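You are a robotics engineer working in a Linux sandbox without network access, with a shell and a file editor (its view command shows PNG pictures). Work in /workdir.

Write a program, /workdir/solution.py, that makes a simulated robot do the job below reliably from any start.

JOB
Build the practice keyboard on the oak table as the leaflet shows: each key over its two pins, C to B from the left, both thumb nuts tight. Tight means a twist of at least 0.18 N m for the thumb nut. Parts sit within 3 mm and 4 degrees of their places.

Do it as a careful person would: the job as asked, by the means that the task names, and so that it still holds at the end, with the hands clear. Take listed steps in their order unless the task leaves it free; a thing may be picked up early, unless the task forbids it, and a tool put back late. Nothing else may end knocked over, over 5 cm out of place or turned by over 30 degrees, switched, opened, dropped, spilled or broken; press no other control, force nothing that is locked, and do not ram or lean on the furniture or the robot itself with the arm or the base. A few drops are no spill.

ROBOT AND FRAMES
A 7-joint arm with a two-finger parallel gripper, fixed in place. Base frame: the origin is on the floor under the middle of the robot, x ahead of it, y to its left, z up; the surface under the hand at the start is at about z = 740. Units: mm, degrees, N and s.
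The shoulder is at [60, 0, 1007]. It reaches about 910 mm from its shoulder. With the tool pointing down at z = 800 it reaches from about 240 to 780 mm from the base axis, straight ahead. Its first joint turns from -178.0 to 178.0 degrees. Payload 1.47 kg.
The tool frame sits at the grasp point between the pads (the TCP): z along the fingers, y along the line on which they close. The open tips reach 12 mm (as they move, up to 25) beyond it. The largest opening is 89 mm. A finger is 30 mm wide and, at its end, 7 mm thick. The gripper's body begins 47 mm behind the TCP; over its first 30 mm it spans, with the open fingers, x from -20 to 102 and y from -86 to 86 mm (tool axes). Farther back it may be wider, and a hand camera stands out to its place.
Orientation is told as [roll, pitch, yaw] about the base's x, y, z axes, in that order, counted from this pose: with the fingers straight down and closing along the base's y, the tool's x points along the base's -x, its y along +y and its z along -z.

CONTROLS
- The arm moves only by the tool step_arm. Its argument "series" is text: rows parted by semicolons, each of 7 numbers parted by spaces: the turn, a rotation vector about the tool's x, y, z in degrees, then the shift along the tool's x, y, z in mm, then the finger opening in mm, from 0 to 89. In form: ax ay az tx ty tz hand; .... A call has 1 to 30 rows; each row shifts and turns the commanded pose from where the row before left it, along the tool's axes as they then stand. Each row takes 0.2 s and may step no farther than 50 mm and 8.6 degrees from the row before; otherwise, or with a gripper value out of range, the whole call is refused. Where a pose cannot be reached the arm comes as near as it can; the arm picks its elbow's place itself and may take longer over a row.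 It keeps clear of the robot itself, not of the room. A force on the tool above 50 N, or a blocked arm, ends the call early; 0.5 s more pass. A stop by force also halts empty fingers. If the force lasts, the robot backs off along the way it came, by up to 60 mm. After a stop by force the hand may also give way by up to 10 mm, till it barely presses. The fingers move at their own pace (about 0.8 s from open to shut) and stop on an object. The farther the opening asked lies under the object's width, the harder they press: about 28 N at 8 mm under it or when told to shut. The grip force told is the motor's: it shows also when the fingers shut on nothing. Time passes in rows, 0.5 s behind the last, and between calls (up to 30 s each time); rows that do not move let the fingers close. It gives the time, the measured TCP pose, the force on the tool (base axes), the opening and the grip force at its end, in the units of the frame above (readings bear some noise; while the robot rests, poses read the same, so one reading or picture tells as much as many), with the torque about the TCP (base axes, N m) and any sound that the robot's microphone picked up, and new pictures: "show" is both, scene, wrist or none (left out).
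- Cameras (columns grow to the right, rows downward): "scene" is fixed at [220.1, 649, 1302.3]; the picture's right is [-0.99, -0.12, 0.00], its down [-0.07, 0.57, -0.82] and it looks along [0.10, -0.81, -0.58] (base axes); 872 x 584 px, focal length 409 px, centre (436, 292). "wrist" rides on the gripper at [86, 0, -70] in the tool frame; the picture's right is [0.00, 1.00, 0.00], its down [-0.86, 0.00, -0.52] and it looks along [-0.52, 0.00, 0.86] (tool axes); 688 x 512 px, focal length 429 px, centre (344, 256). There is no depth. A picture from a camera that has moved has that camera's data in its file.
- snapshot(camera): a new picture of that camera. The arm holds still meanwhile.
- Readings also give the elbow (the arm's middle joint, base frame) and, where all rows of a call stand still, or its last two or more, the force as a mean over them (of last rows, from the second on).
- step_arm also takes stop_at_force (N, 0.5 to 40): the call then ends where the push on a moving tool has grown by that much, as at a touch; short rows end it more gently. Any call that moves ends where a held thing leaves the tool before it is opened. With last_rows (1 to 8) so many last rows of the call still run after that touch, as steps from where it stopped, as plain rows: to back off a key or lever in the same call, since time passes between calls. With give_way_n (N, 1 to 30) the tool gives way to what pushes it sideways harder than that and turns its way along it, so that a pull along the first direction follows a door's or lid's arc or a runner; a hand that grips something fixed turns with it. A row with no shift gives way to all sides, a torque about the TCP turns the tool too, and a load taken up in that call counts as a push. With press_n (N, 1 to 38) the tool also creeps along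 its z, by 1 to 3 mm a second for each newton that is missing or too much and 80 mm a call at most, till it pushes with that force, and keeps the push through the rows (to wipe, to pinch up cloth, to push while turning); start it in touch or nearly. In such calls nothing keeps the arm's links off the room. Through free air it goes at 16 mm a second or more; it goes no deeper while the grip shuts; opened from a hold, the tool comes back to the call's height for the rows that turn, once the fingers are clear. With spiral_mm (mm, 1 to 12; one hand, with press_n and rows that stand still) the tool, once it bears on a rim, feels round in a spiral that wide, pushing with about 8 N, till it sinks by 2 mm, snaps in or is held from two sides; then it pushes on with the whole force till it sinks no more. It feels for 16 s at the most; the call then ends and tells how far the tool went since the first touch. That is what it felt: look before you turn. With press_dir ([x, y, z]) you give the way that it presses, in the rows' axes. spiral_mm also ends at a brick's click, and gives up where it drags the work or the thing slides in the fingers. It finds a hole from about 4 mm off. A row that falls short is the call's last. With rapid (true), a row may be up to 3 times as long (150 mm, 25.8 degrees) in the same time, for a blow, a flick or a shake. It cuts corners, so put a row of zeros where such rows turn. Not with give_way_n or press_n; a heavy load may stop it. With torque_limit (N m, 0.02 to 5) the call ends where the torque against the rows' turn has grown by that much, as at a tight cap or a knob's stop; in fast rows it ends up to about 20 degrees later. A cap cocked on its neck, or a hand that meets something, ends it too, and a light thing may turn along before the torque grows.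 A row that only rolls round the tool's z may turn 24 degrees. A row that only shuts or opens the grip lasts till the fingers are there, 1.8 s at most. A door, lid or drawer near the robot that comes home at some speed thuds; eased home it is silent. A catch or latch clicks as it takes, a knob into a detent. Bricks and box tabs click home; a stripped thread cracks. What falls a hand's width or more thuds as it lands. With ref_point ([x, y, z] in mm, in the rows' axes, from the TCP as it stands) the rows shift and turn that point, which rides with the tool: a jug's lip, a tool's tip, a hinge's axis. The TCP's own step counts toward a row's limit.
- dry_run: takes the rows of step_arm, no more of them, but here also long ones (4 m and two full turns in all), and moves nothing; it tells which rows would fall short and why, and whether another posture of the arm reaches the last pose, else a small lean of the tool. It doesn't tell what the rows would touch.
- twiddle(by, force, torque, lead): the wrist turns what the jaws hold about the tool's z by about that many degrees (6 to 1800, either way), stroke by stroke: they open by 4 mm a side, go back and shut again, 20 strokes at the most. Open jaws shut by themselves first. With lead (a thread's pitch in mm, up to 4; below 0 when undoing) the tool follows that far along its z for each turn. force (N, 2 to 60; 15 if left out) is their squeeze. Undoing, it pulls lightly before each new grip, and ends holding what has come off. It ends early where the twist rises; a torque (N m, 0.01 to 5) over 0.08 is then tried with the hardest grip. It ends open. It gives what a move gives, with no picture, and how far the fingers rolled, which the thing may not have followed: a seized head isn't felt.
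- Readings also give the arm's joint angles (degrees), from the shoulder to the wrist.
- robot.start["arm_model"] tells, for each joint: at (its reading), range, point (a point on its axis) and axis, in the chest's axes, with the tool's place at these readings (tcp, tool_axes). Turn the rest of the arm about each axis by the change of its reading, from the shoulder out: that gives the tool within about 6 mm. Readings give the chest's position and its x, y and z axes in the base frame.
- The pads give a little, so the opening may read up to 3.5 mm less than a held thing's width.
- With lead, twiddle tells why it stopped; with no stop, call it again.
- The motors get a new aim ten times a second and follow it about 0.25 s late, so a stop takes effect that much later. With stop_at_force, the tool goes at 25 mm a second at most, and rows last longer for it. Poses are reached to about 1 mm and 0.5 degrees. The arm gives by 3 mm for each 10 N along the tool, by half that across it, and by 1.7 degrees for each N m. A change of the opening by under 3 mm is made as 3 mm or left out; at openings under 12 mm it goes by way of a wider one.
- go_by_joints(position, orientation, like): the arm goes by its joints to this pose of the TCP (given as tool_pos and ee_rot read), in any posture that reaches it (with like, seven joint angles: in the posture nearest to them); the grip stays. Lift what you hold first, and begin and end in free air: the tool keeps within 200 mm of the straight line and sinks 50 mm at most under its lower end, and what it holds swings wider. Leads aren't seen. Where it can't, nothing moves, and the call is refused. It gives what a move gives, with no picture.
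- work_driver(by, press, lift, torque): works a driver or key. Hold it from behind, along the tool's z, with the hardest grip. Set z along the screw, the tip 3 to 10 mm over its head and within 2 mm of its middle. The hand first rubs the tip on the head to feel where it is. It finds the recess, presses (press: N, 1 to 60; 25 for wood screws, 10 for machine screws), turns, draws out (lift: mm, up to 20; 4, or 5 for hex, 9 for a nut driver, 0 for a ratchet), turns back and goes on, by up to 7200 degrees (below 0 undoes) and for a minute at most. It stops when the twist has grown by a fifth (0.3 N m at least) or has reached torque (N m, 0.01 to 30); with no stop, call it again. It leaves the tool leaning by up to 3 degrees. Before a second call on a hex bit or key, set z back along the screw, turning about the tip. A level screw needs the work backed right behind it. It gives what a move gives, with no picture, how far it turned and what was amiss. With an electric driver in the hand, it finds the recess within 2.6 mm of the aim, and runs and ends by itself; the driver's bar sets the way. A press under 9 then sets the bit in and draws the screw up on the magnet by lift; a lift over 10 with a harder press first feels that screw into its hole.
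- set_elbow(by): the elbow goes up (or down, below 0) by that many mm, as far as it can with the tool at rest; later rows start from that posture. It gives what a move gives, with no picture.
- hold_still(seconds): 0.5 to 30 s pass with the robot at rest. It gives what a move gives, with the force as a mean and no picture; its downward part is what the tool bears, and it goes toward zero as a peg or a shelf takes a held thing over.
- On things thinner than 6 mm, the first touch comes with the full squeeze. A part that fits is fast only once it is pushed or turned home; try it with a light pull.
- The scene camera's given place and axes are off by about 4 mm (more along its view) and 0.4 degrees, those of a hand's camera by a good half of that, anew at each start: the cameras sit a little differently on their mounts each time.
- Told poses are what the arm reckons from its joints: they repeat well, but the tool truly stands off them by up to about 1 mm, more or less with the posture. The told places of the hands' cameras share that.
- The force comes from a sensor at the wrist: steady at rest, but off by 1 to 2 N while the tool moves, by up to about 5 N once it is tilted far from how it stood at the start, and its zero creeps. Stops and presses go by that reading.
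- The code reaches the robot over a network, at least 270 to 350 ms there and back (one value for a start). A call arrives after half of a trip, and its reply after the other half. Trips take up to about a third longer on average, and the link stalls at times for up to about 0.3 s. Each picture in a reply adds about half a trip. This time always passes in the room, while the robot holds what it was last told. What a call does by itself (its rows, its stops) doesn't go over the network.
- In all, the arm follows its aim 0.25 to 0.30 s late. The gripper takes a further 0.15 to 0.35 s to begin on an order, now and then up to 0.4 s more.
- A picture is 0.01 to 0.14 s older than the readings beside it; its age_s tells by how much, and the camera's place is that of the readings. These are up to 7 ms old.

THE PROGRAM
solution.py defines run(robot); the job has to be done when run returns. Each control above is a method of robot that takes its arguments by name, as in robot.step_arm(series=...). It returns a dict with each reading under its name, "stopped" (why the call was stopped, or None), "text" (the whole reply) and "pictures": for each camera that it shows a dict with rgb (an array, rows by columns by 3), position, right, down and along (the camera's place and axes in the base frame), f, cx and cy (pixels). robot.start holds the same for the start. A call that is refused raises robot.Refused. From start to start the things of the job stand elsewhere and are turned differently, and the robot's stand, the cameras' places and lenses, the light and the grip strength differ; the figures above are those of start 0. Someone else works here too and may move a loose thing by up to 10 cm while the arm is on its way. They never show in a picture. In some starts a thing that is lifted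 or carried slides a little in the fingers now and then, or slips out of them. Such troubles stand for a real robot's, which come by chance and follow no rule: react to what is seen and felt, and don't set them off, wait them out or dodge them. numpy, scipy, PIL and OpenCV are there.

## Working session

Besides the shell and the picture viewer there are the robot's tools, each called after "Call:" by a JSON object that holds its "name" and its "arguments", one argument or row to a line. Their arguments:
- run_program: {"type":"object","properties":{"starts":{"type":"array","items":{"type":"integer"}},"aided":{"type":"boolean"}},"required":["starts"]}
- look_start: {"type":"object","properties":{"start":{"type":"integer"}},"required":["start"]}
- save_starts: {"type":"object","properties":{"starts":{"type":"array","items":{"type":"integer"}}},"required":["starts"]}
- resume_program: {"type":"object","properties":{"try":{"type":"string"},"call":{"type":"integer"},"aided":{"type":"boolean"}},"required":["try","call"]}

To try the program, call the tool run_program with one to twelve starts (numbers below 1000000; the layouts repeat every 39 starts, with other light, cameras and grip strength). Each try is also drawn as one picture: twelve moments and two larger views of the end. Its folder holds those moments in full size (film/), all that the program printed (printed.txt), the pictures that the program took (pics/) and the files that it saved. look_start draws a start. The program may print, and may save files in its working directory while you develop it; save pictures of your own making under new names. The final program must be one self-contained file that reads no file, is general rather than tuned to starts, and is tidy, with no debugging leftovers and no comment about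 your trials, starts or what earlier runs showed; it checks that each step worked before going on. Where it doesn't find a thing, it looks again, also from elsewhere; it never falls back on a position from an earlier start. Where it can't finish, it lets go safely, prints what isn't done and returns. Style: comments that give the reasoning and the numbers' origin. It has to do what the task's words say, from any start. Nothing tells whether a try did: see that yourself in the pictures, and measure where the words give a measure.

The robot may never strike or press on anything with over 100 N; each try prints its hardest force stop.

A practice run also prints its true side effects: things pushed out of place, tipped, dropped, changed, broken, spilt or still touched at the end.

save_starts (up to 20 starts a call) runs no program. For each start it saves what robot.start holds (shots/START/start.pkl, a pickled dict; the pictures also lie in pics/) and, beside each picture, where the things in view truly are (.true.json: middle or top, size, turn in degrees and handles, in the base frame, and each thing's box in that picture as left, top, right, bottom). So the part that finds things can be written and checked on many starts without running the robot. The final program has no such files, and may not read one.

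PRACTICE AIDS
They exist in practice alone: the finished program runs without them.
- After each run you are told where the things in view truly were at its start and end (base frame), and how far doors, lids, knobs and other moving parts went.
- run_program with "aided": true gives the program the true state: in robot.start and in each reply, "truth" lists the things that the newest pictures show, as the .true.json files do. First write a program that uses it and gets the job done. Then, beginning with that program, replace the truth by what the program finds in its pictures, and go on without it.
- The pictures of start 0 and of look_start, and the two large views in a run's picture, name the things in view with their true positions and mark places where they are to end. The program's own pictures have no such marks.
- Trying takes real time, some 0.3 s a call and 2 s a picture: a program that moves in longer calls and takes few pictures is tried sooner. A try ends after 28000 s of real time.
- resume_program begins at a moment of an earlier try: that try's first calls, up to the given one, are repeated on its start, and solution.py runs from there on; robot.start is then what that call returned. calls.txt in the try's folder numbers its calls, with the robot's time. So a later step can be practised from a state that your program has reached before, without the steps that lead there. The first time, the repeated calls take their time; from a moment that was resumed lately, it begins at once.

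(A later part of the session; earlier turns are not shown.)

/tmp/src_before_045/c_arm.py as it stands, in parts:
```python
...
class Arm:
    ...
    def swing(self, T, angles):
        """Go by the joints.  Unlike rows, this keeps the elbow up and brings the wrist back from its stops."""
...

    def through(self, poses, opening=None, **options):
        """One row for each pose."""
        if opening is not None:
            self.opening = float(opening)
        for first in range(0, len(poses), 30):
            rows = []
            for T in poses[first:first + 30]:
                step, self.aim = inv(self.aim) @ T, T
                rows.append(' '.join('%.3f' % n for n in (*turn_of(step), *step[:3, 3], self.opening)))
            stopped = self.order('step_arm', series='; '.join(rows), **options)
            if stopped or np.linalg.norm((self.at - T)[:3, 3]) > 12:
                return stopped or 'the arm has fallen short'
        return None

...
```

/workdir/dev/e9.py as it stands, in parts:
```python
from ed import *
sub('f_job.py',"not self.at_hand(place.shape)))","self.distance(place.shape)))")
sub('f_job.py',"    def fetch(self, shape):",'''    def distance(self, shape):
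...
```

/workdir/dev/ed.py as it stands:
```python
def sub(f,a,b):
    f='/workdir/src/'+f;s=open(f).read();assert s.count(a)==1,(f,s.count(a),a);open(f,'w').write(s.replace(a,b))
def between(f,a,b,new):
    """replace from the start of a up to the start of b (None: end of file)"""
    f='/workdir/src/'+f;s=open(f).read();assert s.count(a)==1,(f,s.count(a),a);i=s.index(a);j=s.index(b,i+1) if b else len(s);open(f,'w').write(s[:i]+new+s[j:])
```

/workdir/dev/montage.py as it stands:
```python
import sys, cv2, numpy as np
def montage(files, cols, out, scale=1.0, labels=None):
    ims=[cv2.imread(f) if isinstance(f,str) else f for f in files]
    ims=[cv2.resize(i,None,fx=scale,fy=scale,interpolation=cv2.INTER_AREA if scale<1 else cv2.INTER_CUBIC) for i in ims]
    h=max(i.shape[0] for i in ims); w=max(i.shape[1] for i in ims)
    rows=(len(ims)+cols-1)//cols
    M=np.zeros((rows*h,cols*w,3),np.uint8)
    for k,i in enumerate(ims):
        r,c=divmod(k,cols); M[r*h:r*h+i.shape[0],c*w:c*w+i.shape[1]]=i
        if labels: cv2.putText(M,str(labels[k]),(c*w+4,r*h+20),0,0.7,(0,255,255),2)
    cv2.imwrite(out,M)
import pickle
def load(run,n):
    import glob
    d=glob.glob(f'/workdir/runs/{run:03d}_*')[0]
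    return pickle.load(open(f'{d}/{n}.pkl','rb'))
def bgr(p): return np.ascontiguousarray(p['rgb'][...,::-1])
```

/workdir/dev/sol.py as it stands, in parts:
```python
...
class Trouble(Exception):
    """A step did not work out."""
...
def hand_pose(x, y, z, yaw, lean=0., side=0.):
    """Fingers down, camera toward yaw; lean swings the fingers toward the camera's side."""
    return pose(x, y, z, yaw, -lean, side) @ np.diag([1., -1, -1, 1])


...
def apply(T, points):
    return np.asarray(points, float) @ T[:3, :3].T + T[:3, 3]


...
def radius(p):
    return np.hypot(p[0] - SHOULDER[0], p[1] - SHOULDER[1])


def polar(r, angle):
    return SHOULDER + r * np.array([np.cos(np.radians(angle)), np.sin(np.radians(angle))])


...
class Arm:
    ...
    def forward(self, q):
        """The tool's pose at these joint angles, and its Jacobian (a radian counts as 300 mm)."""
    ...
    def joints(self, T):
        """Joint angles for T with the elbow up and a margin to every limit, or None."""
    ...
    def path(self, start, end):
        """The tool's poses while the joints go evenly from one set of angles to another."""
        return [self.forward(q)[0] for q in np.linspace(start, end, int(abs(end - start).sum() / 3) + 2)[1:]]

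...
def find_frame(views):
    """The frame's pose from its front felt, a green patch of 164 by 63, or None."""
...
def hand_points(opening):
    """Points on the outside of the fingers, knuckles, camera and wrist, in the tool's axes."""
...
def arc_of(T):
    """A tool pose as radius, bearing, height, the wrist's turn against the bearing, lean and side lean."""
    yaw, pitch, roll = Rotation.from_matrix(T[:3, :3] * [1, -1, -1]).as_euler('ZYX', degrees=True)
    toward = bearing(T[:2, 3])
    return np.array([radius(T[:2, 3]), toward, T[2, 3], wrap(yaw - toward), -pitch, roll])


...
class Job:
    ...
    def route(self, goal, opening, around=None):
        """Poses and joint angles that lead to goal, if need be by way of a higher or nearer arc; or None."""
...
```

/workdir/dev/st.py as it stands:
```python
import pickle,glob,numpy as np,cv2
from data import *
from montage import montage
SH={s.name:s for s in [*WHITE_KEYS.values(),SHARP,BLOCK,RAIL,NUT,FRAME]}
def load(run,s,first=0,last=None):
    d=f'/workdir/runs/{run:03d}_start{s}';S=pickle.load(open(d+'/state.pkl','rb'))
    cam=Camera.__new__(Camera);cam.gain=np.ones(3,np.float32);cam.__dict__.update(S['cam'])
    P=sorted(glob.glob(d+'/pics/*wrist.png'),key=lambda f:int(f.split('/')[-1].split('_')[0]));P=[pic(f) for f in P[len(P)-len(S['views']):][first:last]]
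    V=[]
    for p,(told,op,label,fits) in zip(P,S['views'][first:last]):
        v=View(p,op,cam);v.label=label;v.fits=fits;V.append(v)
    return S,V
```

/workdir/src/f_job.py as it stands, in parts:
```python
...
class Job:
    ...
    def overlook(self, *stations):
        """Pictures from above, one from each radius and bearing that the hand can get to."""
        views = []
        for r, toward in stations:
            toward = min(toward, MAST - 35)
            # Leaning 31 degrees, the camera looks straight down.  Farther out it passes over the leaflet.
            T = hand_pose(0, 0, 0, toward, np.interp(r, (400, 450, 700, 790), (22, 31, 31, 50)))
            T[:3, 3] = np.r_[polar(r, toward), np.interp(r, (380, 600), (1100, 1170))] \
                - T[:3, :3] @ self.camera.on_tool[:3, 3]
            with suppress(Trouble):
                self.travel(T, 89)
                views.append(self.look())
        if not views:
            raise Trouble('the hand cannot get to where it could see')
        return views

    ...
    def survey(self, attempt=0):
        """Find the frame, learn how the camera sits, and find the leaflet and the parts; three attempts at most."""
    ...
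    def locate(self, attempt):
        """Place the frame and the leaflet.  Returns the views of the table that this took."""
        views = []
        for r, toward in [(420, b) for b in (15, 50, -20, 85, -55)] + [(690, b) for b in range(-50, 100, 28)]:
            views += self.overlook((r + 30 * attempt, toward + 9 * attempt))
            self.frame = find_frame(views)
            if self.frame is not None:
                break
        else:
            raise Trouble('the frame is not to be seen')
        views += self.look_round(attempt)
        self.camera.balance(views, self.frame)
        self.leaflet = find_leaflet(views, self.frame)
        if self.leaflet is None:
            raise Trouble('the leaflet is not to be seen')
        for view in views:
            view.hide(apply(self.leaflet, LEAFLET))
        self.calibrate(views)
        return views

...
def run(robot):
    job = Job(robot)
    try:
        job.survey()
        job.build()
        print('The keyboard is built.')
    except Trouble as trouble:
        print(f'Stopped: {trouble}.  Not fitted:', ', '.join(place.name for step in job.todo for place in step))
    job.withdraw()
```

Call:
{"name": "save_starts", "arguments": {
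  "starts": [1080,1081,1082,1083,1084,1085,1086,1087,1088,1089,1090,1091,1092,1093,1094,1095,1096,1097,1098,1099]
}}

```text
shots/1080: start.pkl, pics/000_scene.true.json, pics/000_wrist.true.json
shots/1081: start.pkl, pics/000_scene.true.json, pics/000_wrist.true.json
shots/1082: start.pkl, pics/000_scene.true.json, pics/000_wrist.true.json
shots/1083: start.pkl, pics/000_scene.true.json, pics/000_wrist.true.json
shots/1084: start.pkl, pics/000_scene.true.json, pics/000_wrist.true.json
shots/1085: start.pkl, pics/000_scene.true.json, pics/000_wrist.true.json
shots/1086: start.pkl, pics/000_scene.true.json, pics/000_wrist.true.json
shots/1087: start.pkl, pics/000_scene.true.json, pics/000_wrist.true.json
shots/1088: start.pkl, pics/000_scene.true.json, pics/000_wrist.true.json
shots/1089: start.pkl, pics/000_scene.true.json, pics/000_wrist.true.json
shots/1090: start.pkl, pics/000_scene.true.json, pics/000_wrist.true.json
shots/1091: start.pkl, pics/000_scene.true.json, pics/000_wrist.true.json
shots/1092: start.pkl, pics/000_scene.true.json, pics/000_wrist.true.json
shots/1093: start.pkl, pics/000_scene.true.json, pics/000_wrist.true.json
shots/1094: start.pkl, pics/000_scene.true.json, pics/000_wrist.true.json
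shots/1095: start.pkl, pics/000_scene.true.json, pics/000_wrist.true.json
shots/1096: start.pkl, pics/000_scene.true.json, pics/000_wrist.true.json
shots/1097: start.pkl, pics/000_scene.true.json, pics/000_wrist.true.json
shots/1098: start.pkl, pics/000_scene.true.json, pics/000_wrist.true.json
shots/1099: start.pkl, pics/000_scene.true.json, pics/000_wrist.true.json
```

Call:
{"name": "save_starts", "arguments": {
  "starts": [1100,1101,1102,1103,1104,1105,1106,1107,1108,1109,1110,1111,1112,1113,1114,1115,1116,1117,127,130]
}}

```text
shots/1100: start.pkl, pics/000_scene.true.json, pics/000_wrist.true.json
shots/1101: start.pkl, pics/000_scene.true.json, pics/000_wrist.true.json
shots/1102: start.pkl, pics/000_scene.true.json, pics/000_wrist.true.json
shots/1103: start.pkl, pics/000_scene.true.json, pics/000_wrist.true.json
shots/1104: start.pkl, pics/000_scene.true.json, pics/000_wrist.true.json
shots/1105: start.pkl, pics/000_scene.true.json, pics/000_wrist.true.json
shots/1106: start.pkl, pics/000_scene.true.json, pics/000_wrist.true.json
shots/1107: start.pkl, pics/000_scene.true.json, pics/000_wrist.true.json
shots/1108: start.pkl, pics/000_scene.true.json, pics/000_wrist.true.json
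shots/1109: start.pkl, pics/000_scene.true.json, pics/000_wrist.true.json
shots/1110: start.pkl, pics/000_scene.true.json, pics/000_wrist.true.json
shots/1111: start.pkl, pics/000_scene.true.json, pics/000_wrist.true.json
shots/1112: start.pkl, pics/000_scene.true.json, pics/000_wrist.true.json
shots/1113: start.pkl, pics/000_scene.true.json, pics/000_wrist.true.json
shots/1114: start.pkl, pics/000_scene.true.json, pics/000_wrist.true.json
shots/1115: start.pkl, pics/000_scene.true.json, pics/000_wrist.true.json
shots/1116: start.pkl, pics/000_scene.true.json, pics/000_wrist.true.json
shots/1117: start.pkl, pics/000_scene.true.json, pics/000_wrist.true.json
shots/127: start.pkl, pics/000_scene.true.json, pics/000_wrist.true.json
shots/130: start.pkl, pics/000_scene.true.json, pics/000_wrist.true.json
```

```bash
cd /workdir/dev; export PYTHONPATH=.:$PYTHONPATH; cat > /tmp/a.py <<'E'
from st import *
import os
n=0;P=[]
for s in sorted(map(int,os.listdir('/workdir/shots'))):
    st=pickle.load(open(f'/workdir/shots/{s}/start.pkl','rb'))
    class R: start=st
    j=Job(R);a=j.arm;n+=1;P.append(np.r_[arc_of(a.at)[:4],st['ee_rot'],st['width']])
    r,toward=420,15
    T = hand_pose(0, 0, 0, toward, np.interp(r, (400, 450, 700, 790), (22, 31, 31, 50)))
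    T[:3, 3] = np.r_[polar(r, toward), np.interp(r, (380, 600), (1100, 1170))] - T[:3, :3] @ j.camera.on_tool[:3, 3]
    ro=j.route(T,89);body=hand_points(89)
    q=a.joints(T);way=np.array([apply(X,body) for X in a.path(a.angles,q)])
    ends = np.array([apply(X, body) for X in (a.forward(a.angles)[0], T)])
    if ro is None or len(ro)>1 or abs(a.angles[2])>66:
        mr=None
        if ro:
            A=[a.angles]+[q for _,q in ro];w=np.array([apply(X,body) for u,v in zip(A,A[1:]) for X in a.path(u,v)]);mr=(radius(w.reshape(-1,3).T).max().round(),[arc_of(T).round().astype(int).tolist()[:4] for T,_ in ro])
        print(s,np.round(st['tool_pos']),a.angles.round().astype(int),None if ro is None else len(ro),'dip',(way[...,2].min()-ends[...,2].min()).round(),mr)
print(n,np.min(P,0).round(),np.max(P,0).round()); print(a.limits)
E
python /tmp/a.py
```

```text
33 [ 502.   15. 1044.] [  90  -35  -69  110  -32   85 -151] 1 dip -0.0 (np.float64(507.0), [[373, 15, 1013, 0]])
127 [ 324.  254. 1007.] [  46  -21   -2  132   -1   70 -136] 2 dip -11.0 (np.float64(459.0), [[370, 29, 1010, 68], [373, 15, 1013, 0]])
130 [ -48.  372. 1034.] [106 -18   0 124   0  74 -74] 2 dip -0.0 (np.float64(476.0), [[381, 61, 1023, 37], [373, 15, 1013, 0]])
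135 [528. -14. 991.] [ -85   36  100  112  -36   78 -154] None dip -132.0 None
1001 [ 463.   -4. 1038.] [  83   61 -120  116   50  101  135] None dip -201.0 None
1002 [510. -19. 994.] [  98  -57  -71  113  -52   92 -142] 1 dip 2.0 (np.float64(514.0), [[373, 15, 1013, 0]])
1003 [ 445. -128.  984.] [-105  -49   66  124   44   83  125] 1 dip 1.0 (np.float64(472.0), [[373, 15, 1013, 0]])
1018 [461. -41. 992.] [  80   62 -116  122   52   94  130] None dip -207.0 None
1029 [  35.  450. 1013.] [ 93  -5   0 115   0  70 -87] 2 dip -0.0 (np.float64(537.0), [[411, 54, 1013, 43], [373, 15, 1013, 0]])
1041 [ 234.  272. 1004.] [  58  -30   -1  139    0   71 -122] 2 dip -11.0 (np.float64(452.0), [[348, 36, 1008, 61], [373, 15, 1013, 0]])
1044 [463. -14. 999.] [  83   63 -117  121   53   96  133] None dip -212.0 None
1050 [ -33.  398. 1076.] [102 -14   1 113   0  80 -77] 2 dip -0.0 (np.float64(497.0), [[391, 59, 1044, 38], [373, 15, 1013, 0]])
1075 [ 510.    7. 1049.] [  91  -33  -71  108  -32   85 -153] 1 dip -0.0 (np.float64(514.0), [[372, 15, 1013, 0]])
1114 [ 501.  -25. 1022.] [  86  -37  -71  113  -35   83 -154] 1 dip -0.0 (np.float64(506.0), [[373, 15, 1013, 0]])
162 [ 321.  -56.  983. -180.   -0.   -0.   -0.   89.] [ 507.  106. 1092.  179.    0.    0.    0.   89.]
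[[-175.  175.]
 [-116.  118.]
 [-175.  175.]
 [  -3.  181.]
 [-175.  175.]
 [ -95.  178.]
 [-175.  175.]]
```

```bash
cd /workdir/dev; export PYTHONPATH=.:$PYTHONPATH; cat > /tmp/a.py <<'E'
from st import *
import os
body=hand_points(89)
def st_(a,u,v):
    w=np.array([apply(X,body) for X in a.path(u,v)]);return int(w[...,2].min()),int(radius(w.reshape(-1,3).T).max())
rows=[]
for s in sorted(map(int,os.listdir('/workdir/shots'))):
    st=pickle.load(open(f'/workdir/shots/{s}/start.pkl','rb'))
    class R: start=st
    j=Job(R);a=j.arm
    r,toward=420,15
    T = hand_pose(0, 0, 0, toward, np.interp(r, (400, 450, 700, 790), (22, 31, 31, 50)))
    T[:3, 3] = np.r_[polar(r, toward), np.interp(r, (380, 600), (1100, 1170))] - T[:3, :3] @ j.camera.on_tool[:3, 3]
    q0=a.angles.copy();qa=q0*[1,0,1,0,0,0,1]+[0,0,0,100,0,80,0]
    l1=st_(a,q0,qa);l2=st_(a,qa,a.joints(T))
    a.angles=qa;a.aim=a.at=a.forward(qa)[0]
    ro=j.route(T,89)
    rows.append([*l1,*l2,len(ro) if ro else 0])
    if abs(q0[2])>66 or not ro or l1[0]<st['tool_pos'][2]-25: print(s,q0.round().astype(int),int(st['tool_pos'][2]),l1,l2,arc_of(a.at).round().astype(int),ro and [arc_of(T).round().astype(int).tolist()[:4] for T,_ in ro])
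print(np.min(rows,0),np.max(rows,0))
E
python /tmp/a.py
```

```text
3 [  91  -31  -61  107  -26   89 -146] 1088 (1057, 548) (995, 550) [ 479   30 1070  146    0    0] [[373, 15, 1013, 0]]
23 [  71  -36  -34  122  -19   89 -138] 1091 (1057, 554) (995, 554) [ 479   37 1070  138    0    0] [[373, 15, 1013, 0]]
27 [  67  -37  -30  124  -18   90 -138] 1091 (1057, 554) (995, 554) [ 479   37 1070  138    0    0] [[373, 15, 1013, 0]]
33 [  90  -35  -69  110  -32   85 -151] 1044 (1034, 547) (995, 548) [ 479   21 1070  151    0    0] [[373, 15, 1013, 0]]
135 [ -85   36  100  112  -36   78 -154] 991 (982, 546) (978, 552) [ 479   15 1070  154    0    0] [[426, 15, 1041, 77], [373, 15, 1013, 0]]
1001 [  83   61 -120  116   50  101  135] 1037 (1027, 556) (956, 563) [ 479  -37 1070 -135    0    0] [[426, -11, 1041, -68], [373, 15, 1013, 0]]
1002 [  98  -57  -71  113  -52   92 -142] 993 (984, 551) (995, 553) [ 479   27 1070  142    0    0] [[373, 15, 1013, 0]]
1003 [-105  -49   66  124   44   83  125] 984 (974, 562) (994, 562) [ 479  -39 1070 -125    0    0] [[373, 15, 1013, 0]]
1018 [  80   62 -116  122   52   94  130] 991 (982, 559) (960, 564) [ 479  -36 1070 -130    0    0] [[426, -10, 1041, -65], [373, 15, 1013, 0]]
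1023 [  69  -35  -33  122  -18   88 -138] 1089 (1057, 554) (995, 554) [ 479   36 1070  138    0    0] [[373, 15, 1013, 0]]
1039 [  73  -21  -36  114  -13   83 -140] 1084 (1057, 552) (995, 553) [ 479   37 1070  140    0    0] [[373, 15, 1013, 0]]
1042 [-83 -57  44 121  37 104 135] 1091 (1057, 556) (995, 556) [ 479  -38 1070 -135    0    0] [[373, 15, 1013, 0]]
1044 [  83   63 -117  121   53   96  133] 998 (988, 557) (960, 563) [ 479  -34 1070 -133    0    0] [[426, -9, 1042, -67], [373, 15, 1013, 0]]
1045 [ -6  -4 -36 101  -2  82 138] 1085 (1057, 554) (994, 554) [ 479  -43 1070 -138    0    0] [[373, 15, 1013, 0]]
1058 [  44   -8    0  106    0   81 -135] 1082 (1057, 556) (994, 556) [ 479   45 1070  135    0    0] [[373, 15, 1012, 0]]
1075 [  91  -33  -71  108  -32   85 -153] 1049 (1039, 546) (994, 546) [ 479   20 1070  153    0    0] [[372, 15, 1013, 0]]
1082 [-87 -58  45 121  38 104 132] 1091 (1057, 558) (995, 558) [ 479  -42 1070 -132    0    0] [[373, 15, 1013, 0]]
1100 [  56  -21  -22  116   -8   83 -143] 1086 (1057, 550) (995, 550) [ 479   35 1070  143    0    0] [[373, 15, 1013, 0]]
1107 [  74  -24  -36  115  -14   84 -139] 1087 (1057, 553) (995, 554) [ 479   37 1070  139    0    0] [[373, 15, 1013, 0]]
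1114 [  86  -37  -71  113  -35   83 -154] 1022 (1012, 546) (995, 546) [ 479   16 1070  154    0    0] [[373, 15, 1013, 0]]
[974 546 956 545   1] [1057  589  995  567    2]
```

```bash
cd /workdir/dev; export PYTHONPATH=.:$PYTHONPATH; cat > /tmp/e.py <<'E'
from ed import *
sub('c_arm.py','''    def through(self, poses''','''    def unfold(self):
        """Set the upper arm upright, fingers down.  An elbow that is out to one side can then come round
        about the upper arm; swung round from where it is, it would dip the hand toward the table."""
        first, _, third, *_, last = self.angles
        angles = np.array([first, 0, third, 100, 0, 80, last])
        self.swing(self.forward(angles)[0], angles)

    def through(self, poses''')
sub('f_job.py','''            views += self.overlook((r + 30 * attempt, toward + 9 * attempt))
            self.frame = find_frame(views)
            if self.frame''','''            with suppress(Trouble):
                views += self.overlook((r + 30 * attempt, toward + 9 * attempt))
                self.frame = find_frame(views)
            if self.frame''')
sub('f_job.py','''        views = []
        for r, toward in [(420, b)''','''        views = []
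        self.arm.unfold()
        for r, toward in [(420, b)''')
E
python /tmp/e.py; cat > x10.py <<'E'
def _only(s,attempt=0):
    s.arm.unfold();s.overlook((420,15));raise Trouble('test over')
Job.survey=_only
Job.withdraw=lambda s:None
E
python mk.py x10.py trace.py; grep -n "def locate" -A22 ../src/f_job.py
```

```text
143:    def locate(self, attempt):
144-        """Place the frame and the leaflet.  Returns the views of the table that this took."""
145-        views = []
146-        self.arm.unfold()
147-        for r, toward in [(420, b) for b in (15, 50, -20, 85, -55)] + [(690, b) for b in range(-50, 100, 28)]:
148-            with suppress(Trouble):
149-                views += self.overlook((r + 30 * attempt, toward + 9 * attempt))
150-                self.frame = find_frame(views)
151-            if self.frame is not None:
152-                break
153-        else:
154-            raise Trouble('the frame is not to be seen')
155-        views += self.look_round(attempt)
156-        self.camera.balance(views, self.frame)
157-        self.leaflet = find_leaflet(views, self.frame)
158-        if self.leaflet is None:
159-            raise Trouble('the leaflet is not to be seen')
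160-        for view in views:
161-            view.hide(apply(self.leaflet, LEAFLET))
162-        self.calibrate(views)
163-        return views
164-
165-    def missing(self):
```

```bash
cd /workdir/dev; export PYTHONPATH=.:$PYTHONPATH; cat > /tmp/e.py <<'E'
from ed import *
sub('f_job.py','''        self.arm.unfold()
''','')
sub('f_job.py','''        job.survey()
''','''        job.arm.unfold()
        job.survey()
''')
E
python /tmp/e.py; sed -i 's/s.arm.unfold();//' x10.py; python mk.py x10.py trace.py
```

```text
(no output)
```

Call:
{"name": "run_program", "arguments": {
  "starts": [135,1001,1018,1044,130,1003]
}}

```text
start 135: the program ran to its end; ended at 8 s after 4 calls; force stops 0; side effects: none; picture: runs/054_start135/film.png
truly, at the start (base frame, mm): red dot key middle [232.0, 579.0, 749.0], turned 43.0 degrees; orange dot key middle [347.0, 745.0, 749.0], turned 40.0 degrees; yellow dot key middle [129.0, 466.0, 749.0], turned 36.0 degrees; green dot key middle [257.0, 632.0, 749.0], turned 44.0 degrees; blue dot key middle [166.0, 512.0, 749.0], turned 45.0 degrees; purple dot key middle [304.0, 674.0, 749.0], turned 45.0 degrees; pink dot key middle [186.0, 551.0, 749.0], turned 44.0 degrees; sharp key middle [495.0, 91.0, 755.0], turned -126.0 degrees; sharp key middle [523.0, 132.0, 755.0], turned -135.0 degrees; sharp key middle [550.0, 166.0, 755.0], turned -139.0 degrees; sharp key middle [581.0, 194.0, 755.0], turned -134.0 degrees; sharp key middle [615.0, 230.0, 755.0], turned 51.0 degrees; end block middle [688.0, 243.0, 756.0], turned -136.0 degrees; end block middle [745.0, 274.0, 756.0], turned -140.0 degrees; key rail middle [325.0, 264.0, 747.0], turned -51.0 degrees; thumb nut middle [628.0, 7.0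, 747.0], turned 156.0 degrees
truly, at the end (base frame, mm): red dot key middle [232.0, 579.0, 749.0], turned 43.0 degrees; orange dot key middle [347.0, 745.0, 749.0], turned 40.0 degrees; yellow dot key middle [129.0, 466.0, 749.0], turned 36.0 degrees; green dot key middle [257.0, 632.0, 749.0], turned 44.0 degrees; blue dot key middle [166.0, 512.0, 749.0], turned 45.0 degrees; purple dot key middle [304.0, 674.0, 749.0], turned 45.0 degrees; pink dot key middle [186.0, 551.0, 749.0], turned 44.0 degrees; sharp key middle [495.0, 91.0, 755.0], turned -126.0 degrees; sharp key middle [523.0, 132.0, 755.0], turned -135.0 degrees; sharp key middle [550.0, 166.0, 755.0], turned -139.0 degrees; sharp key middle [581.0, 194.0, 755.0], turned -134.0 degrees; sharp key middle [615.0, 230.0, 755.0], turned 51.0 degrees; end block middle [688.0, 243.0, 756.0], turned -136.0 degrees; end block middle [745.0, 274.0, 756.0], turned -140.0 degrees; key rail middle [325.0, 264.0, 747.0], turned -51.0 degrees; thumb nut middle [628.0, 7.0, 747.0], turned 156.0 degrees
Stopped: test over.  Not fitted: C key, D key, E key, F key, G key, A key, B key, C sharp, D sharp, F sharp, G sharp, A sharp, left end block, right end block, key rail, left thumb nut, right thumb nut

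start 1001: the program ran to its end; ended at 9 s after 4 calls; force stops 0; side effects: none; picture: runs/054_start1001/film.png
truly, at the start (base frame, mm): red dot key middle [487.0, 388.0, 749.0], turned 4.0 degrees; orange dot key middle [711.0, 477.0, 749.0], turned 177.0 degrees; yellow dot key middle [308.0, 392.0, 749.0], turned -12.0 degrees; green dot key middle [542.0, 400.0, 749.0], turned 0.0 degrees; blue dot key middle [379.0, 412.0, 749.0], turned -2.0 degrees; purple dot key middle [595.0, 430.0, 749.0], turned 4.0 degrees; pink dot key middle [429.0, 393.0, 749.0], turned 2.0 degrees; sharp key middle [283.0, -55.0, 755.0], turned -177.0 degrees; sharp key middle [334.0, -158.0, 755.0], turned 171.0 degrees; sharp key middle [401.0, -120.0, 755.0], turned 170.0 degrees; sharp key middle [452.0, -118.0, 755.0], turned 179.0 degrees; sharp key middle [498.0, -117.0, 755.0], turned -177.0 degrees; end block middle [548.0, -166.0, 756.0], turned -178.0 degrees; end block middle [625.0, -137.0, 756.0], turned 178.0 degrees; key rail middle [326.0, 123.0, 747.0], turned -88.0 degrees; thumb nut middle [359.0, -302.0, 747.0], turned 86.0 degrees
truly, at the end (base frame, mm): red dot key middle [487.0, 388.0, 749.0], turned 4.0 degrees; orange dot key middle [711.0, 477.0, 749.0], turned 177.0 degrees; yellow dot key middle [308.0, 392.0, 749.0], turned -12.0 degrees; green dot key middle [542.0, 400.0, 749.0], turned 0.0 degrees; blue dot key middle [379.0, 412.0, 749.0], turned -2.0 degrees; purple dot key middle [595.0, 430.0, 749.0], turned 4.0 degrees; pink dot key middle [429.0, 393.0, 749.0], turned 2.0 degrees; sharp key middle [283.0, -55.0, 755.0], turned -177.0 degrees; sharp key middle [334.0, -158.0, 755.0], turned 171.0 degrees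; sharp key middle [401.0, -120.0, 755.0], turned 170.0 degrees; sharp key middle [452.0, -118.0, 755.0], turned 179.0 degrees; sharp key middle [498.0, -117.0, 755.0], turned -177.0 degrees; end block middle [548.0, -166.0, 756.0], turned -178.0 degrees; end block middle [625.0, -137.0, 756.0], turned 178.0 degrees; key rail middle [326.0, 123.0, 747.0], turned -88.0 degrees; thumb nut middle [359.0, -302.0, 747.0], turned 86.0 degrees
Stopped: test over.  Not fitted: C key, D key, E key, F key, G key, A key, B key, C sharp, D sharp, F sharp, G sharp, A sharp, left end block, right end block, key rail, left thumb nut, right thumb nut

start 1018: the program ran to its end; ended at 8 s after 4 calls; force stops 0; side effects: none; picture: runs/054_start1018/film.png
truly, at the start (base frame, mm): red dot key middle [490.0, 347.0, 749.0], turned 2.0 degrees; orange dot key middle [630.0, 372.0, 749.0], turned 2.0 degrees; yellow dot key middle [309.0, 339.0, 749.0], turned 5.0 degrees; green dot key middle [537.0, 335.0, 749.0], turned 1.0 degrees; blue dot key middle [380.0, 396.0, 749.0], turned 179.0 degrees; purple dot key middle [583.0, 361.0, 749.0], turned 1.0 degrees; pink dot key middle [434.0, 370.0, 749.0], turned -4.0 degrees; sharp key middle [307.0, -216.0, 755.0], turned -174.0 degrees; sharp key middle [361.0, -202.0, 755.0], turned -173.0 degrees; sharp key middle [419.0, -162.0, 755.0], turned -179.0 degrees; sharp key middle [463.0, -181.0, 755.0], turned 180.0 degrees; sharp key middle [492.0, -176.0, 755.0], turned -180.0 degrees; end block middle [541.0, -205.0, 756.0], turned 177.0 degrees; end block middle [604.0, -217.0, 756.0], turned 174.0 degrees; key rail middle [315.0, 17.0, 747.0], turned 89.0 degrees; thumb nut middle [357.0,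 -330.0, 747.0], turned 88.0 degrees
truly, at the end (base frame, mm): red dot key middle [490.0, 347.0, 749.0], turned 2.0 degrees; orange dot key middle [630.0, 372.0, 749.0], turned 2.0 degrees; yellow dot key middle [309.0, 339.0, 749.0], turned 5.0 degrees; green dot key middle [537.0, 335.0, 749.0], turned 1.0 degrees; blue dot key middle [380.0, 396.0, 749.0], turned 179.0 degrees; purple dot key middle [583.0, 361.0, 749.0], turned 1.0 degrees; pink dot key middle [434.0, 370.0, 749.0], turned -4.0 degrees; sharp key middle [307.0, -216.0, 755.0], turned -174.0 degrees; sharp key middle [361.0, -202.0, 755.0], turned -173.0 degrees; sharp key middle [419.0, -162.0, 755.0], turned -179.0 degrees; sharp key middle [463.0, -181.0, 755.0], turned 180.0 degrees; sharp key middle [492.0, -176.0, 755.0], turned -180.0 degrees; end block middle [541.0, -205.0, 756.0], turned 177.0 degrees; end block middle [604.0, -217.0, 756.0], turned 174.0 degrees; key rail middle [315.0, 17.0, 747.0], turned 89.0 degrees; thumb nut middle [357.0, -330.0, 747.0], turned 88.0 degrees
Stopped: test over.  Not fitted: C key, D key, E key, F key, G key, A key, B key, C sharp, D sharp, F sharp, G sharp, A sharp, left end block, right end block, key rail, left thumb nut, right thumb nut

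start 1044: the program ran to its end; ended at 9 s after 4 calls; force stops 0; side effects: none; picture: runs/054_start1044/film.png
truly, at the start (base frame, mm): red dot key middle [490.0, 286.0, 749.0], turned -2.0 degrees; orange dot key middle [651.0, 298.0, 749.0], turned -13.0 degrees; yellow dot key middle [334.0, 283.0, 749.0], turned 4.0 degrees; green dot key middle [538.0, 301.0, 749.0], turned 0.0 degrees; blue dot key middle [380.0, 295.0, 749.0], turned 0.0 degrees; purple dot key middle [584.0, 295.0, 749.0], turned 0.0 degrees; pink dot key middle [429.0, 286.0, 749.0], turned 2.0 degrees; sharp key middle [324.0, -224.0, 755.0], turned -7.0 degrees; sharp key middle [367.0, -236.0, 755.0], turned -180.0 degrees; sharp key middle [402.0, -221.0, 755.0], turned -180.0 degrees; sharp key middle [455.0, -211.0, 755.0], turned 175.0 degrees; sharp key middle [502.0, -217.0, 755.0], turned -175.0 degrees; end block middle [547.0, -254.0, 756.0], turned -180.0 degrees; end block middle [735.0, -245.0, 756.0], turned 127.0 degrees; key rail middle [322.0, 25.0, 747.0], turned -82.0 degrees; thumb nut middle [323.0, -386.0, 747.0], turned 82.0 degrees
truly, at the end (base frame, mm): red dot key middle [490.0, 286.0, 749.0], turned -2.0 degrees; orange dot key middle [651.0, 298.0, 749.0], turned -13.0 degrees; yellow dot key middle [334.0, 283.0, 749.0], turned 4.0 degrees; green dot key middle [538.0, 301.0, 749.0], turned 0.0 degrees; blue dot key middle [380.0, 295.0, 749.0], turned 0.0 degrees; purple dot key middle [584.0, 295.0, 749.0], turned 0.0 degrees; pink dot key middle [429.0, 286.0, 749.0], turned 2.0 degrees; sharp key middle [324.0, -224.0, 755.0], turned -7.0 degrees; sharp key middle [367.0, -236.0, 755.0], turned -180.0 degrees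; sharp key middle [402.0, -221.0, 755.0], turned -180.0 degrees; sharp key middle [455.0, -211.0, 755.0], turned 175.0 degrees; sharp key middle [502.0, -217.0, 755.0], turned -175.0 degrees; end block middle [547.0, -254.0, 756.0], turned -180.0 degrees; end block middle [735.0, -245.0, 756.0], turned 127.0 degrees; key rail middle [322.0, 25.0, 747.0], turned -82.0 degrees; thumb nut middle [323.0, -386.0, 747.0], turned 82.0 degrees
Stopped: test over.  Not fitted: C key, D key, E key, F key, G key, A key, B key, C sharp, D sharp, F sharp, G sharp, A sharp, left end block, right end block, key rail, left thumb nut, right thumb nut

start 130: the program ran to its end; ended at 7 s after 4 calls; force stops 0; side effects: none; picture: runs/054_start130/film.png
truly, at the start (base frame, mm): red dot key middle [142.0, 619.0, 749.0], turned 48.0 degrees; orange dot key middle [336.0, 805.0, 749.0], turned 155.0 degrees; yellow dot key middle [34.0, 498.0, 749.0], turned 45.0 degrees; green dot key middle [142.0, 688.0, 749.0], turned 47.0 degrees; blue dot key middle [59.0, 547.0, 749.0], turned 44.0 degrees; purple dot key middle [207.0, 698.0, 749.0], turned 42.0 degrees; pink dot key middle [86.0, 606.0, 749.0], turned 47.0 degrees; sharp key middle [394.0, 128.0, 755.0], turned -145.0 degrees; sharp key middle [427.0, 164.0, 755.0], turned -137.0 degrees; sharp key middle [453.0, 195.0, 755.0], turned -130.0 degrees; sharp key middle [485.0, 236.0, 755.0], turned -134.0 degrees; sharp key middle [518.0, 252.0, 755.0], turned -133.0 degrees; end block middle [551.0, 281.0, 756.0], turned -137.0 degrees; end block middle [631.0, 362.0, 756.0], turned -129.0 degrees; key rail middle [225.0, 297.0, 747.0], turned -48.0 degrees; thumb nut middle [525.0, 66.0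, 747.0], turned -134.0 degrees
truly, at the end (base frame, mm): red dot key middle [142.0, 619.0, 749.0], turned 48.0 degrees; orange dot key middle [336.0, 805.0, 749.0], turned 155.0 degrees; yellow dot key middle [34.0, 498.0, 749.0], turned 45.0 degrees; green dot key middle [142.0, 688.0, 749.0], turned 47.0 degrees; blue dot key middle [59.0, 547.0, 749.0], turned 44.0 degrees; purple dot key middle [207.0, 698.0, 749.0], turned 42.0 degrees; pink dot key middle [86.0, 606.0, 749.0], turned 47.0 degrees; sharp key middle [394.0, 128.0, 755.0], turned -145.0 degrees; sharp key middle [427.0, 164.0, 755.0], turned -137.0 degrees; sharp key middle [453.0, 195.0, 755.0], turned -130.0 degrees; sharp key middle [485.0, 236.0, 755.0], turned -134.0 degrees; sharp key middle [518.0, 252.0, 755.0], turned -133.0 degrees; end block middle [551.0, 281.0, 756.0], turned -137.0 degrees; end block middle [631.0, 362.0, 756.0], turned -129.0 degrees; key rail middle [225.0, 297.0, 747.0], turned -48.0 degrees; thumb nut middle [525.0, 66.0, 747.0], turned -134.0 degrees
Stopped: test over.  Not fitted: C key, D key, E key, F key, G key, A key, B key, C sharp, D sharp, F sharp, G sharp, A sharp, left end block, right end block, key rail, left thumb nut, right thumb nut

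start 1003: the program ran to its end; ended at 6 s after 3 calls; force stops 0; side effects: none; picture: runs/054_start1003/film.png
truly, at the start (base frame, mm): red dot key middle [486.0, 302.0, 749.0], turned -1.0 degrees; orange dot key middle [712.0, 361.0, 749.0], turned 154.0 degrees; yellow dot key middle [341.0, 354.0, 749.0], turned 0.0 degrees; green dot key middle [539.0, 295.0, 749.0], turned 0.0 degrees; blue dot key middle [380.0, 295.0, 749.0], turned 0.0 degrees; purple dot key middle [607.0, 308.0, 749.0], turned 4.0 degrees; pink dot key middle [444.0, 330.0, 749.0], turned 0.0 degrees; sharp key middle [319.0, -250.0, 755.0], turned 174.0 degrees; sharp key middle [365.0, -214.0, 755.0], turned -176.0 degrees; sharp key middle [406.0, -231.0, 755.0], turned -177.0 degrees; sharp key middle [450.0, -236.0, 755.0], turned 178.0 degrees; sharp key middle [497.0, -223.0, 755.0], turned 178.0 degrees; end block middle [546.0, -252.0, 756.0], turned -177.0 degrees; end block middle [598.0, -283.0, 756.0], turned 180.0 degrees; key rail middle [299.0, 80.0, 747.0], turned -80.0 degrees; thumb nut middle [381.0, -364.0, 747.0], turned 119.0 degrees
truly, at the end (base frame, mm): red dot key middle [486.0, 302.0, 749.0], turned -1.0 degrees; orange dot key middle [712.0, 361.0, 749.0], turned 154.0 degrees; yellow dot key middle [341.0, 354.0, 749.0], turned 0.0 degrees; green dot key middle [539.0, 295.0, 749.0], turned 0.0 degrees; blue dot key middle [380.0, 295.0, 749.0], turned 0.0 degrees; purple dot key middle [607.0, 308.0, 749.0], turned 4.0 degrees; pink dot key middle [444.0, 330.0, 749.0], turned 0.0 degrees; sharp key middle [319.0, -250.0, 755.0], turned 174.0 degrees; sharp key middle [365.0, -214.0, 755.0], turned -176.0 degrees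; sharp key middle [406.0, -231.0, 755.0], turned -177.0 degrees; sharp key middle [450.0, -236.0, 755.0], turned 178.0 degrees; sharp key middle [497.0, -223.0, 755.0], turned 178.0 degrees; end block middle [546.0, -252.0, 756.0], turned -177.0 degrees; end block middle [598.0, -283.0, 756.0], turned 180.0 degrees; key rail middle [299.0, 80.0, 747.0], turned -80.0 degrees; thumb nut middle [381.0, -364.0, 747.0], turned 119.0 degrees
Stopped: test over.  Not fitted: C key, D key, E key, F key, G key, A key, B key, C sharp, D sharp, F sharp, G sharp, A sharp, left end block, right end block, key rail, left thumb nut, right thumb nut
```

```bash
cd /workdir; for d in runs/047_*; do echo $d; cut -c1-200 $d/trace.txt | grep -v "snapshot\|cpu\|test over"; done
```

```text
runs/047_*cut: 'runs/047_*/trace.txt': No such file or directory
```

```bash
cd /workdir; for d in runs/054_*; do echo $d; cut -c1-200 $d/trace.txt | grep -v "snapshot\|cpu\|test over"; done
```

```text
runs/054_start1001
#1 t2 go_by_joints unfold (441.50 -290.20 1069.60 | -172.40 0.00 -0.20) F 0.1 0.0 0.1 M 0.01 0.0 -0.01 w 88.8 0.0 q 76 0 -114 99 0 80 135
#2 t6 go_by_joints travel<overlook (478.30 -82.80 1041.40 | -78.60 -12.50 0.00) F -0.3 -0.6 0.2 M 0.09 -0.04 0.0 w 88.8 0.1 q -4 -13 0 120 -12 70 77
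#3 t8 go_by_joints travel<overlook (420.20 96.50 1013.10 | 15.20 -25.60 0.10) F -0.1 -0.2 0.4 M 0.03 -0.01 0.04 w 88.8 0.0 q 14 -39 0 153 0 41 0
runs/054_start1003
#1 t2 go_by_joints unfold (435.00 -299.30 1070.20 | -163.40 0.00 0.00) F -0.3 -0.3 0.2 M 0.05 -0.06 0.0 w 88.8 0.1 q -100 0 62 99 0 80 125
#2 t5 go_by_joints travel<overlook (419.70 96.60 1013.00 | 14.80 -25.50 -0.10) F 0.0 -0.3 0.0 M 0.03 -0.01 0.02 w 88.8 0.1 q 14 -40 0 152 0 41 0
runs/054_start1018
#1 t2 go_by_joints unfold (449.10 -279.90 1069.50 | -165.80 -0.10 0.00) F -0.2 0.0 0.0 M 0.0 -0.02 0.0 w 88.8 0.0 q 74 0 -110 100 0 80 130
#2 t5 go_by_joints travel<overlook (478.80 -75.90 1040.80 | -75.30 -12.80 -0.30) F -0.1 -0.2 -0.1 M 0.04 -0.02 0.0 w 88.8 0.0 q -4 -13 0 120 -12 69 75
#3 t8 go_by_joints travel<overlook (420.00 97.30 1012.90 | 15.00 -25.50 0.00) F -0.4 0.0 -0.2 M 0.01 -0.06 0.0 w 88.8 0.0 q 15 -39 0 152 0 41 0
runs/054_start1044
#1 t2 go_by_joints unfold (458.90 -265.70 1070.30 | -166.50 -0.10 0.10) F -0.2 -0.3 -0.5 M 0.06 -0.03 0.0 w 88.7 0.1 q 74 0 -108 100 0 80 132
#2 t5 go_by_joints travel<overlook (480.20 -68.90 1041.90 | -75.90 -12.90 0.10) F 0.3 0.2 -0.2 M -0.03 0.03 -0.01 w 88.7 0.1 q -3 -13 0 120 -13 69 77
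#3 t8 go_by_joints travel<overlook (419.80 96.30 1013.30 | 15.00 -25.50 -0.20) F 0.0 0.2 -0.1 M -0.03 -0.02 -0.01 w 88.7 0.0 q 14 -40 0 152 0 41 0
runs/054_start130
#1 t1 go_by_joints unfold (-73.00 460.80 1069.30 | 180.00 0.00 0.10) F 0.0 -0.6 -0.3 M 0.09 0.0 -0.01 w 89.0 0.0 q 104 0 1 99 0 80 -74
#2 t4 go_by_joints travel<overlook (269.20 371.80 1041.30 | 97.70 -12.90 0.00) F 0.1 0.1 -0.3 M 0.0 0.02 -0.01 w 89.0 0.1 q 55 -18 1 126 9 62 -45
#3 t6 go_by_joints travel<overlook (420.40 96.70 1013.20 | 14.90 -25.70 -0.10) F 0.1 0.0 -0.1 M 0.0 0.01 -0.01 w 89.0 0.1 q 14 -40 0 153 0 41 0
runs/054_start135
#1 t2 go_by_joints unfold (523.60 123.20 1070.00 | 169.10 -0.10 0.10) F 0.0 0.1 0.0 M -0.01 0.0 0.0 w 88.7 0.1 q -84 -1 98 99 1 80 -155
#2 t5 go_by_joints travel<overlook (471.90 109.70 1041.40 | 91.80 -12.50 -0.00) F -0.2 0.1 0.0 M -0.02 -0.03 -0.01 w 88.7 0.1 q 8 -11 0 118 13 72 -87
#3 t7 go_by_joints travel<overlook (420.80 96.50 1013.00 | 15.20 -25.70 -0.30) F 0.2 -0.1 0.2 M 0.01 0.04 0.01 w 88.7 0.0 q 14 -39 0 153 0 41 0
```

```bash
cd /workdir; for s in 129 131 132 134 138 140; do echo == $s; grep -B6 -A0 "TROUBLE the fingers met\|TROUBLE.*not in the fingers\|TROUBLE.*made out" runs/046_start$s/trace.txt | cut -c1-165 | grep -v "snapshot\|move<close_on"; done
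```

```text
== 129
#98 t176 go_by_joints travel<take<fetch (-143.51 272.24 128.93 | 90.04 0.20 -0.00) F -0.5 -0.2 0.0 M 0.05 -0.09 -0.02 w 49.6 0.1 q 36 -5 1 140 0 45 -52
   fit G key sight<take<fetch (-143.05 297.93 0.53 | 90.01 0.00 -0.00) moved [0.27 0.1  0.  ] [0.   0.   0.04] [[104, 104], [63, 56], [14, 14], [20, 20]]
#102 t183  feel<close_on<take (-142.41 271.64 43.63 | 89.84 0.20 -0.00) F -0.5 0.1 0.6 M 0.03 -0.05 -0.01 w 19.6 0.1 q 35 7 1 143 0 29 -52 stopped in row 12: the for
   !! TROUBLE the fingers met something at the G key close_on<take<fetch
== 131
#313 t544 go_by_joints travel<take<fetch (-13.16 -206.86 129.58 | -89.09 -0.10 0.10) F 0.2 0.6 -0.4 M -0.09 0.03 0.0 w 49.6 0.0 q 24 21 0 105 0 52 68
   fit sharp sight<take<fetch (-13.40 -233.16 1.18 | -89.03 -0.00 -0.00) moved [ 0.29 -0.64 -0.  ] [ 0.   -0.   -0.02] [[56, 56], [70, 57], [14, 14], [20, 20]]
#317 t550  feel<close_on<take (-13.45 -207.00 51.48 | -88.99 -0.00 0.10) F -0.3 0.4 0.6 M -0.1 -0.01 0.01 w 19.5 0.0 q 24 28 0 108 0 42 68 stopped in row 9: the forc
   !! TROUBLE the fingers met something at the sharp close_on<take<fetch
--
#330 t573 go_by_joints travel<take<fetch (-12.54 -256.07 129.68 | -88.99 0.10 -0.20) F 0.0 0.6 0.0 M -0.11 0.0 0.01 w 49.9 0.1 q 20 25 -1 100 0 55 63
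   fit sharp sight<take<fetch (-13.26 -233.12 1.18 | -88.93 -0.00 -0.00) moved [ 0.14 -0.46 -0.  ] [ 0.   -0.   -0.04] [[103, 103], [66, 52], [14, 14], [20, 20]]
#334 t579  feel<close_on<take (-11.97 -256.50 51.58 | -88.89 0.10 -0.10) F -0.2 0.5 0.6 M -0.11 0.01 0.01 w 16.6 0.0 q 20 32 0 103 0 44 63 stopped in row 9: the forc
   !! TROUBLE the fingers met something at the sharp close_on<take<fetch
== 132
#76 t132 go_by_joints travel<take<fetch (12.72 270.75 129.00 | 90.21 -0.00 -0.00) F 0.0 0.0 0.0 M 0.0 0.01 0.0 w 49.6 0.2 q 75 37 2 80 -1 62 -57
   fit F key sight<take<fetch (12.83 297.95 0.70 | 90.01 -0.00 -0.00) moved [ 0.09 -0.11  0.  ] [-0.    0.   -0.02] [[100, 100], [53, 50], [14, 14], [20, 20]]
#80 t138  feel<close_on<take (13.08 272.38 43.80 | 90.21 -0.00 -0.00) F 0.0 0.4 0.6 M -0.04 0.0 0.01 w 19.6 0.2 q 74 44 2 83 -2 52 -57 stopped in row 12: the force o
   !! TROUBLE the fingers met something at the F key close_on<take<fetch
== 134
   fit F key sight<take<fetch (11.04 317.43 0.51 | 87.15 -0.00 -0.00) moved [0.57 0.21 0.  ] [-0.  0.  0.] [[104, 104], [56, 54], [14, 14], [20, 20]]
#80 t147  feel<close_on<take (9.59 291.34 33.51 | 87.13 0.20 0.10) F -0.2 0.0 0.1 M -0.01 -0.02 0.0 w 20.0 0.0 q 69 64 2 49 -2 66 -60
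#81 t149  grip<close_on<take (9.59 291.34 33.51 | 87.13 0.10 0.10) F -0.3 0.1 0.2 M -0.01 -0.04 0.0 w 0.0 22.7 q 69 64 2 49 -2 66 -60
   !! TROUBLE the F key is not in the fingers close_on<take<fetch
== 138
   fit A key sight<take<fetch (93.67 285.94 1.09 | 89.18 0.00 -0.00) moved [0.57 0.36 0.  ] [ 0.   -0.    0.18] [[102, 102], [63, 61], [14, 14], [20, 20]]
#154 t271  feel<close_on<take (93.00 260.14 33.39 | 89.10 0.00 0.10) F -0.4 0.7 0.7 M -0.09 -0.05 0.02 w 20.0 0.0 q 25 42 2 88 -1 48 -61
#155 t273  grip<close_on<take (93.10 260.14 33.49 | 89.10 0.00 0.10) F -0.4 0.7 0.8 M -0.09 -0.06 0.01 w 0.0 22.9 q 25 42 2 88 -1 48 -61
   !! TROUBLE the A key is not in the fingers close_on<take<fetch
== 140
   fit C key measure<come_over<set_in (0.30 69.92 96.55 | -11.86 0.94 -0.13) moved [ 0.66  0.17 -0.22] [-0.07  1.12 -0.02] [[92, 68], [1, 1], [24, 1], [32, 5]]
   fit C key measure<come_over<set_in (-10.61 72.21 96.54 | -11.82 0.20 -0.11) moved [-4.48  0.17 -0.19] [-0.04  0.39  0.02] [[97, 71], [1, 1], [22, 10], [32, 0]]
   fit C key measure<come_over<set_in (4.34 69.07 96.25 | -11.83 0.28 -0.12) moved [-1.21  0.17 -0.53] [-0.05  0.46  0.01] [[86, 63], [0, 0], [24, 0], [34, 2]]
   fit C key measure<come_over<set_in (-13.25 72.77 94.69 | -11.81 -2.82 -0.08) moved [-1.19  0.18 -2.03] [-0.01 -2.64  0.02] [[96, 70], [2, 2], [22, 17], [32, 0]]
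   fit C key measure<come_over<set_in (11.36 67.60 96.14 | -11.80 -0.92 -0.12) moved [-0.03  0.17 -0.67] [-0.05 -0.74  0.04] [[86, 57], [8, 8], [24, 0], [27, 2]]
   !! TROUBLE the C key cannot be made out in the fingers measure<come_over<set_in
```

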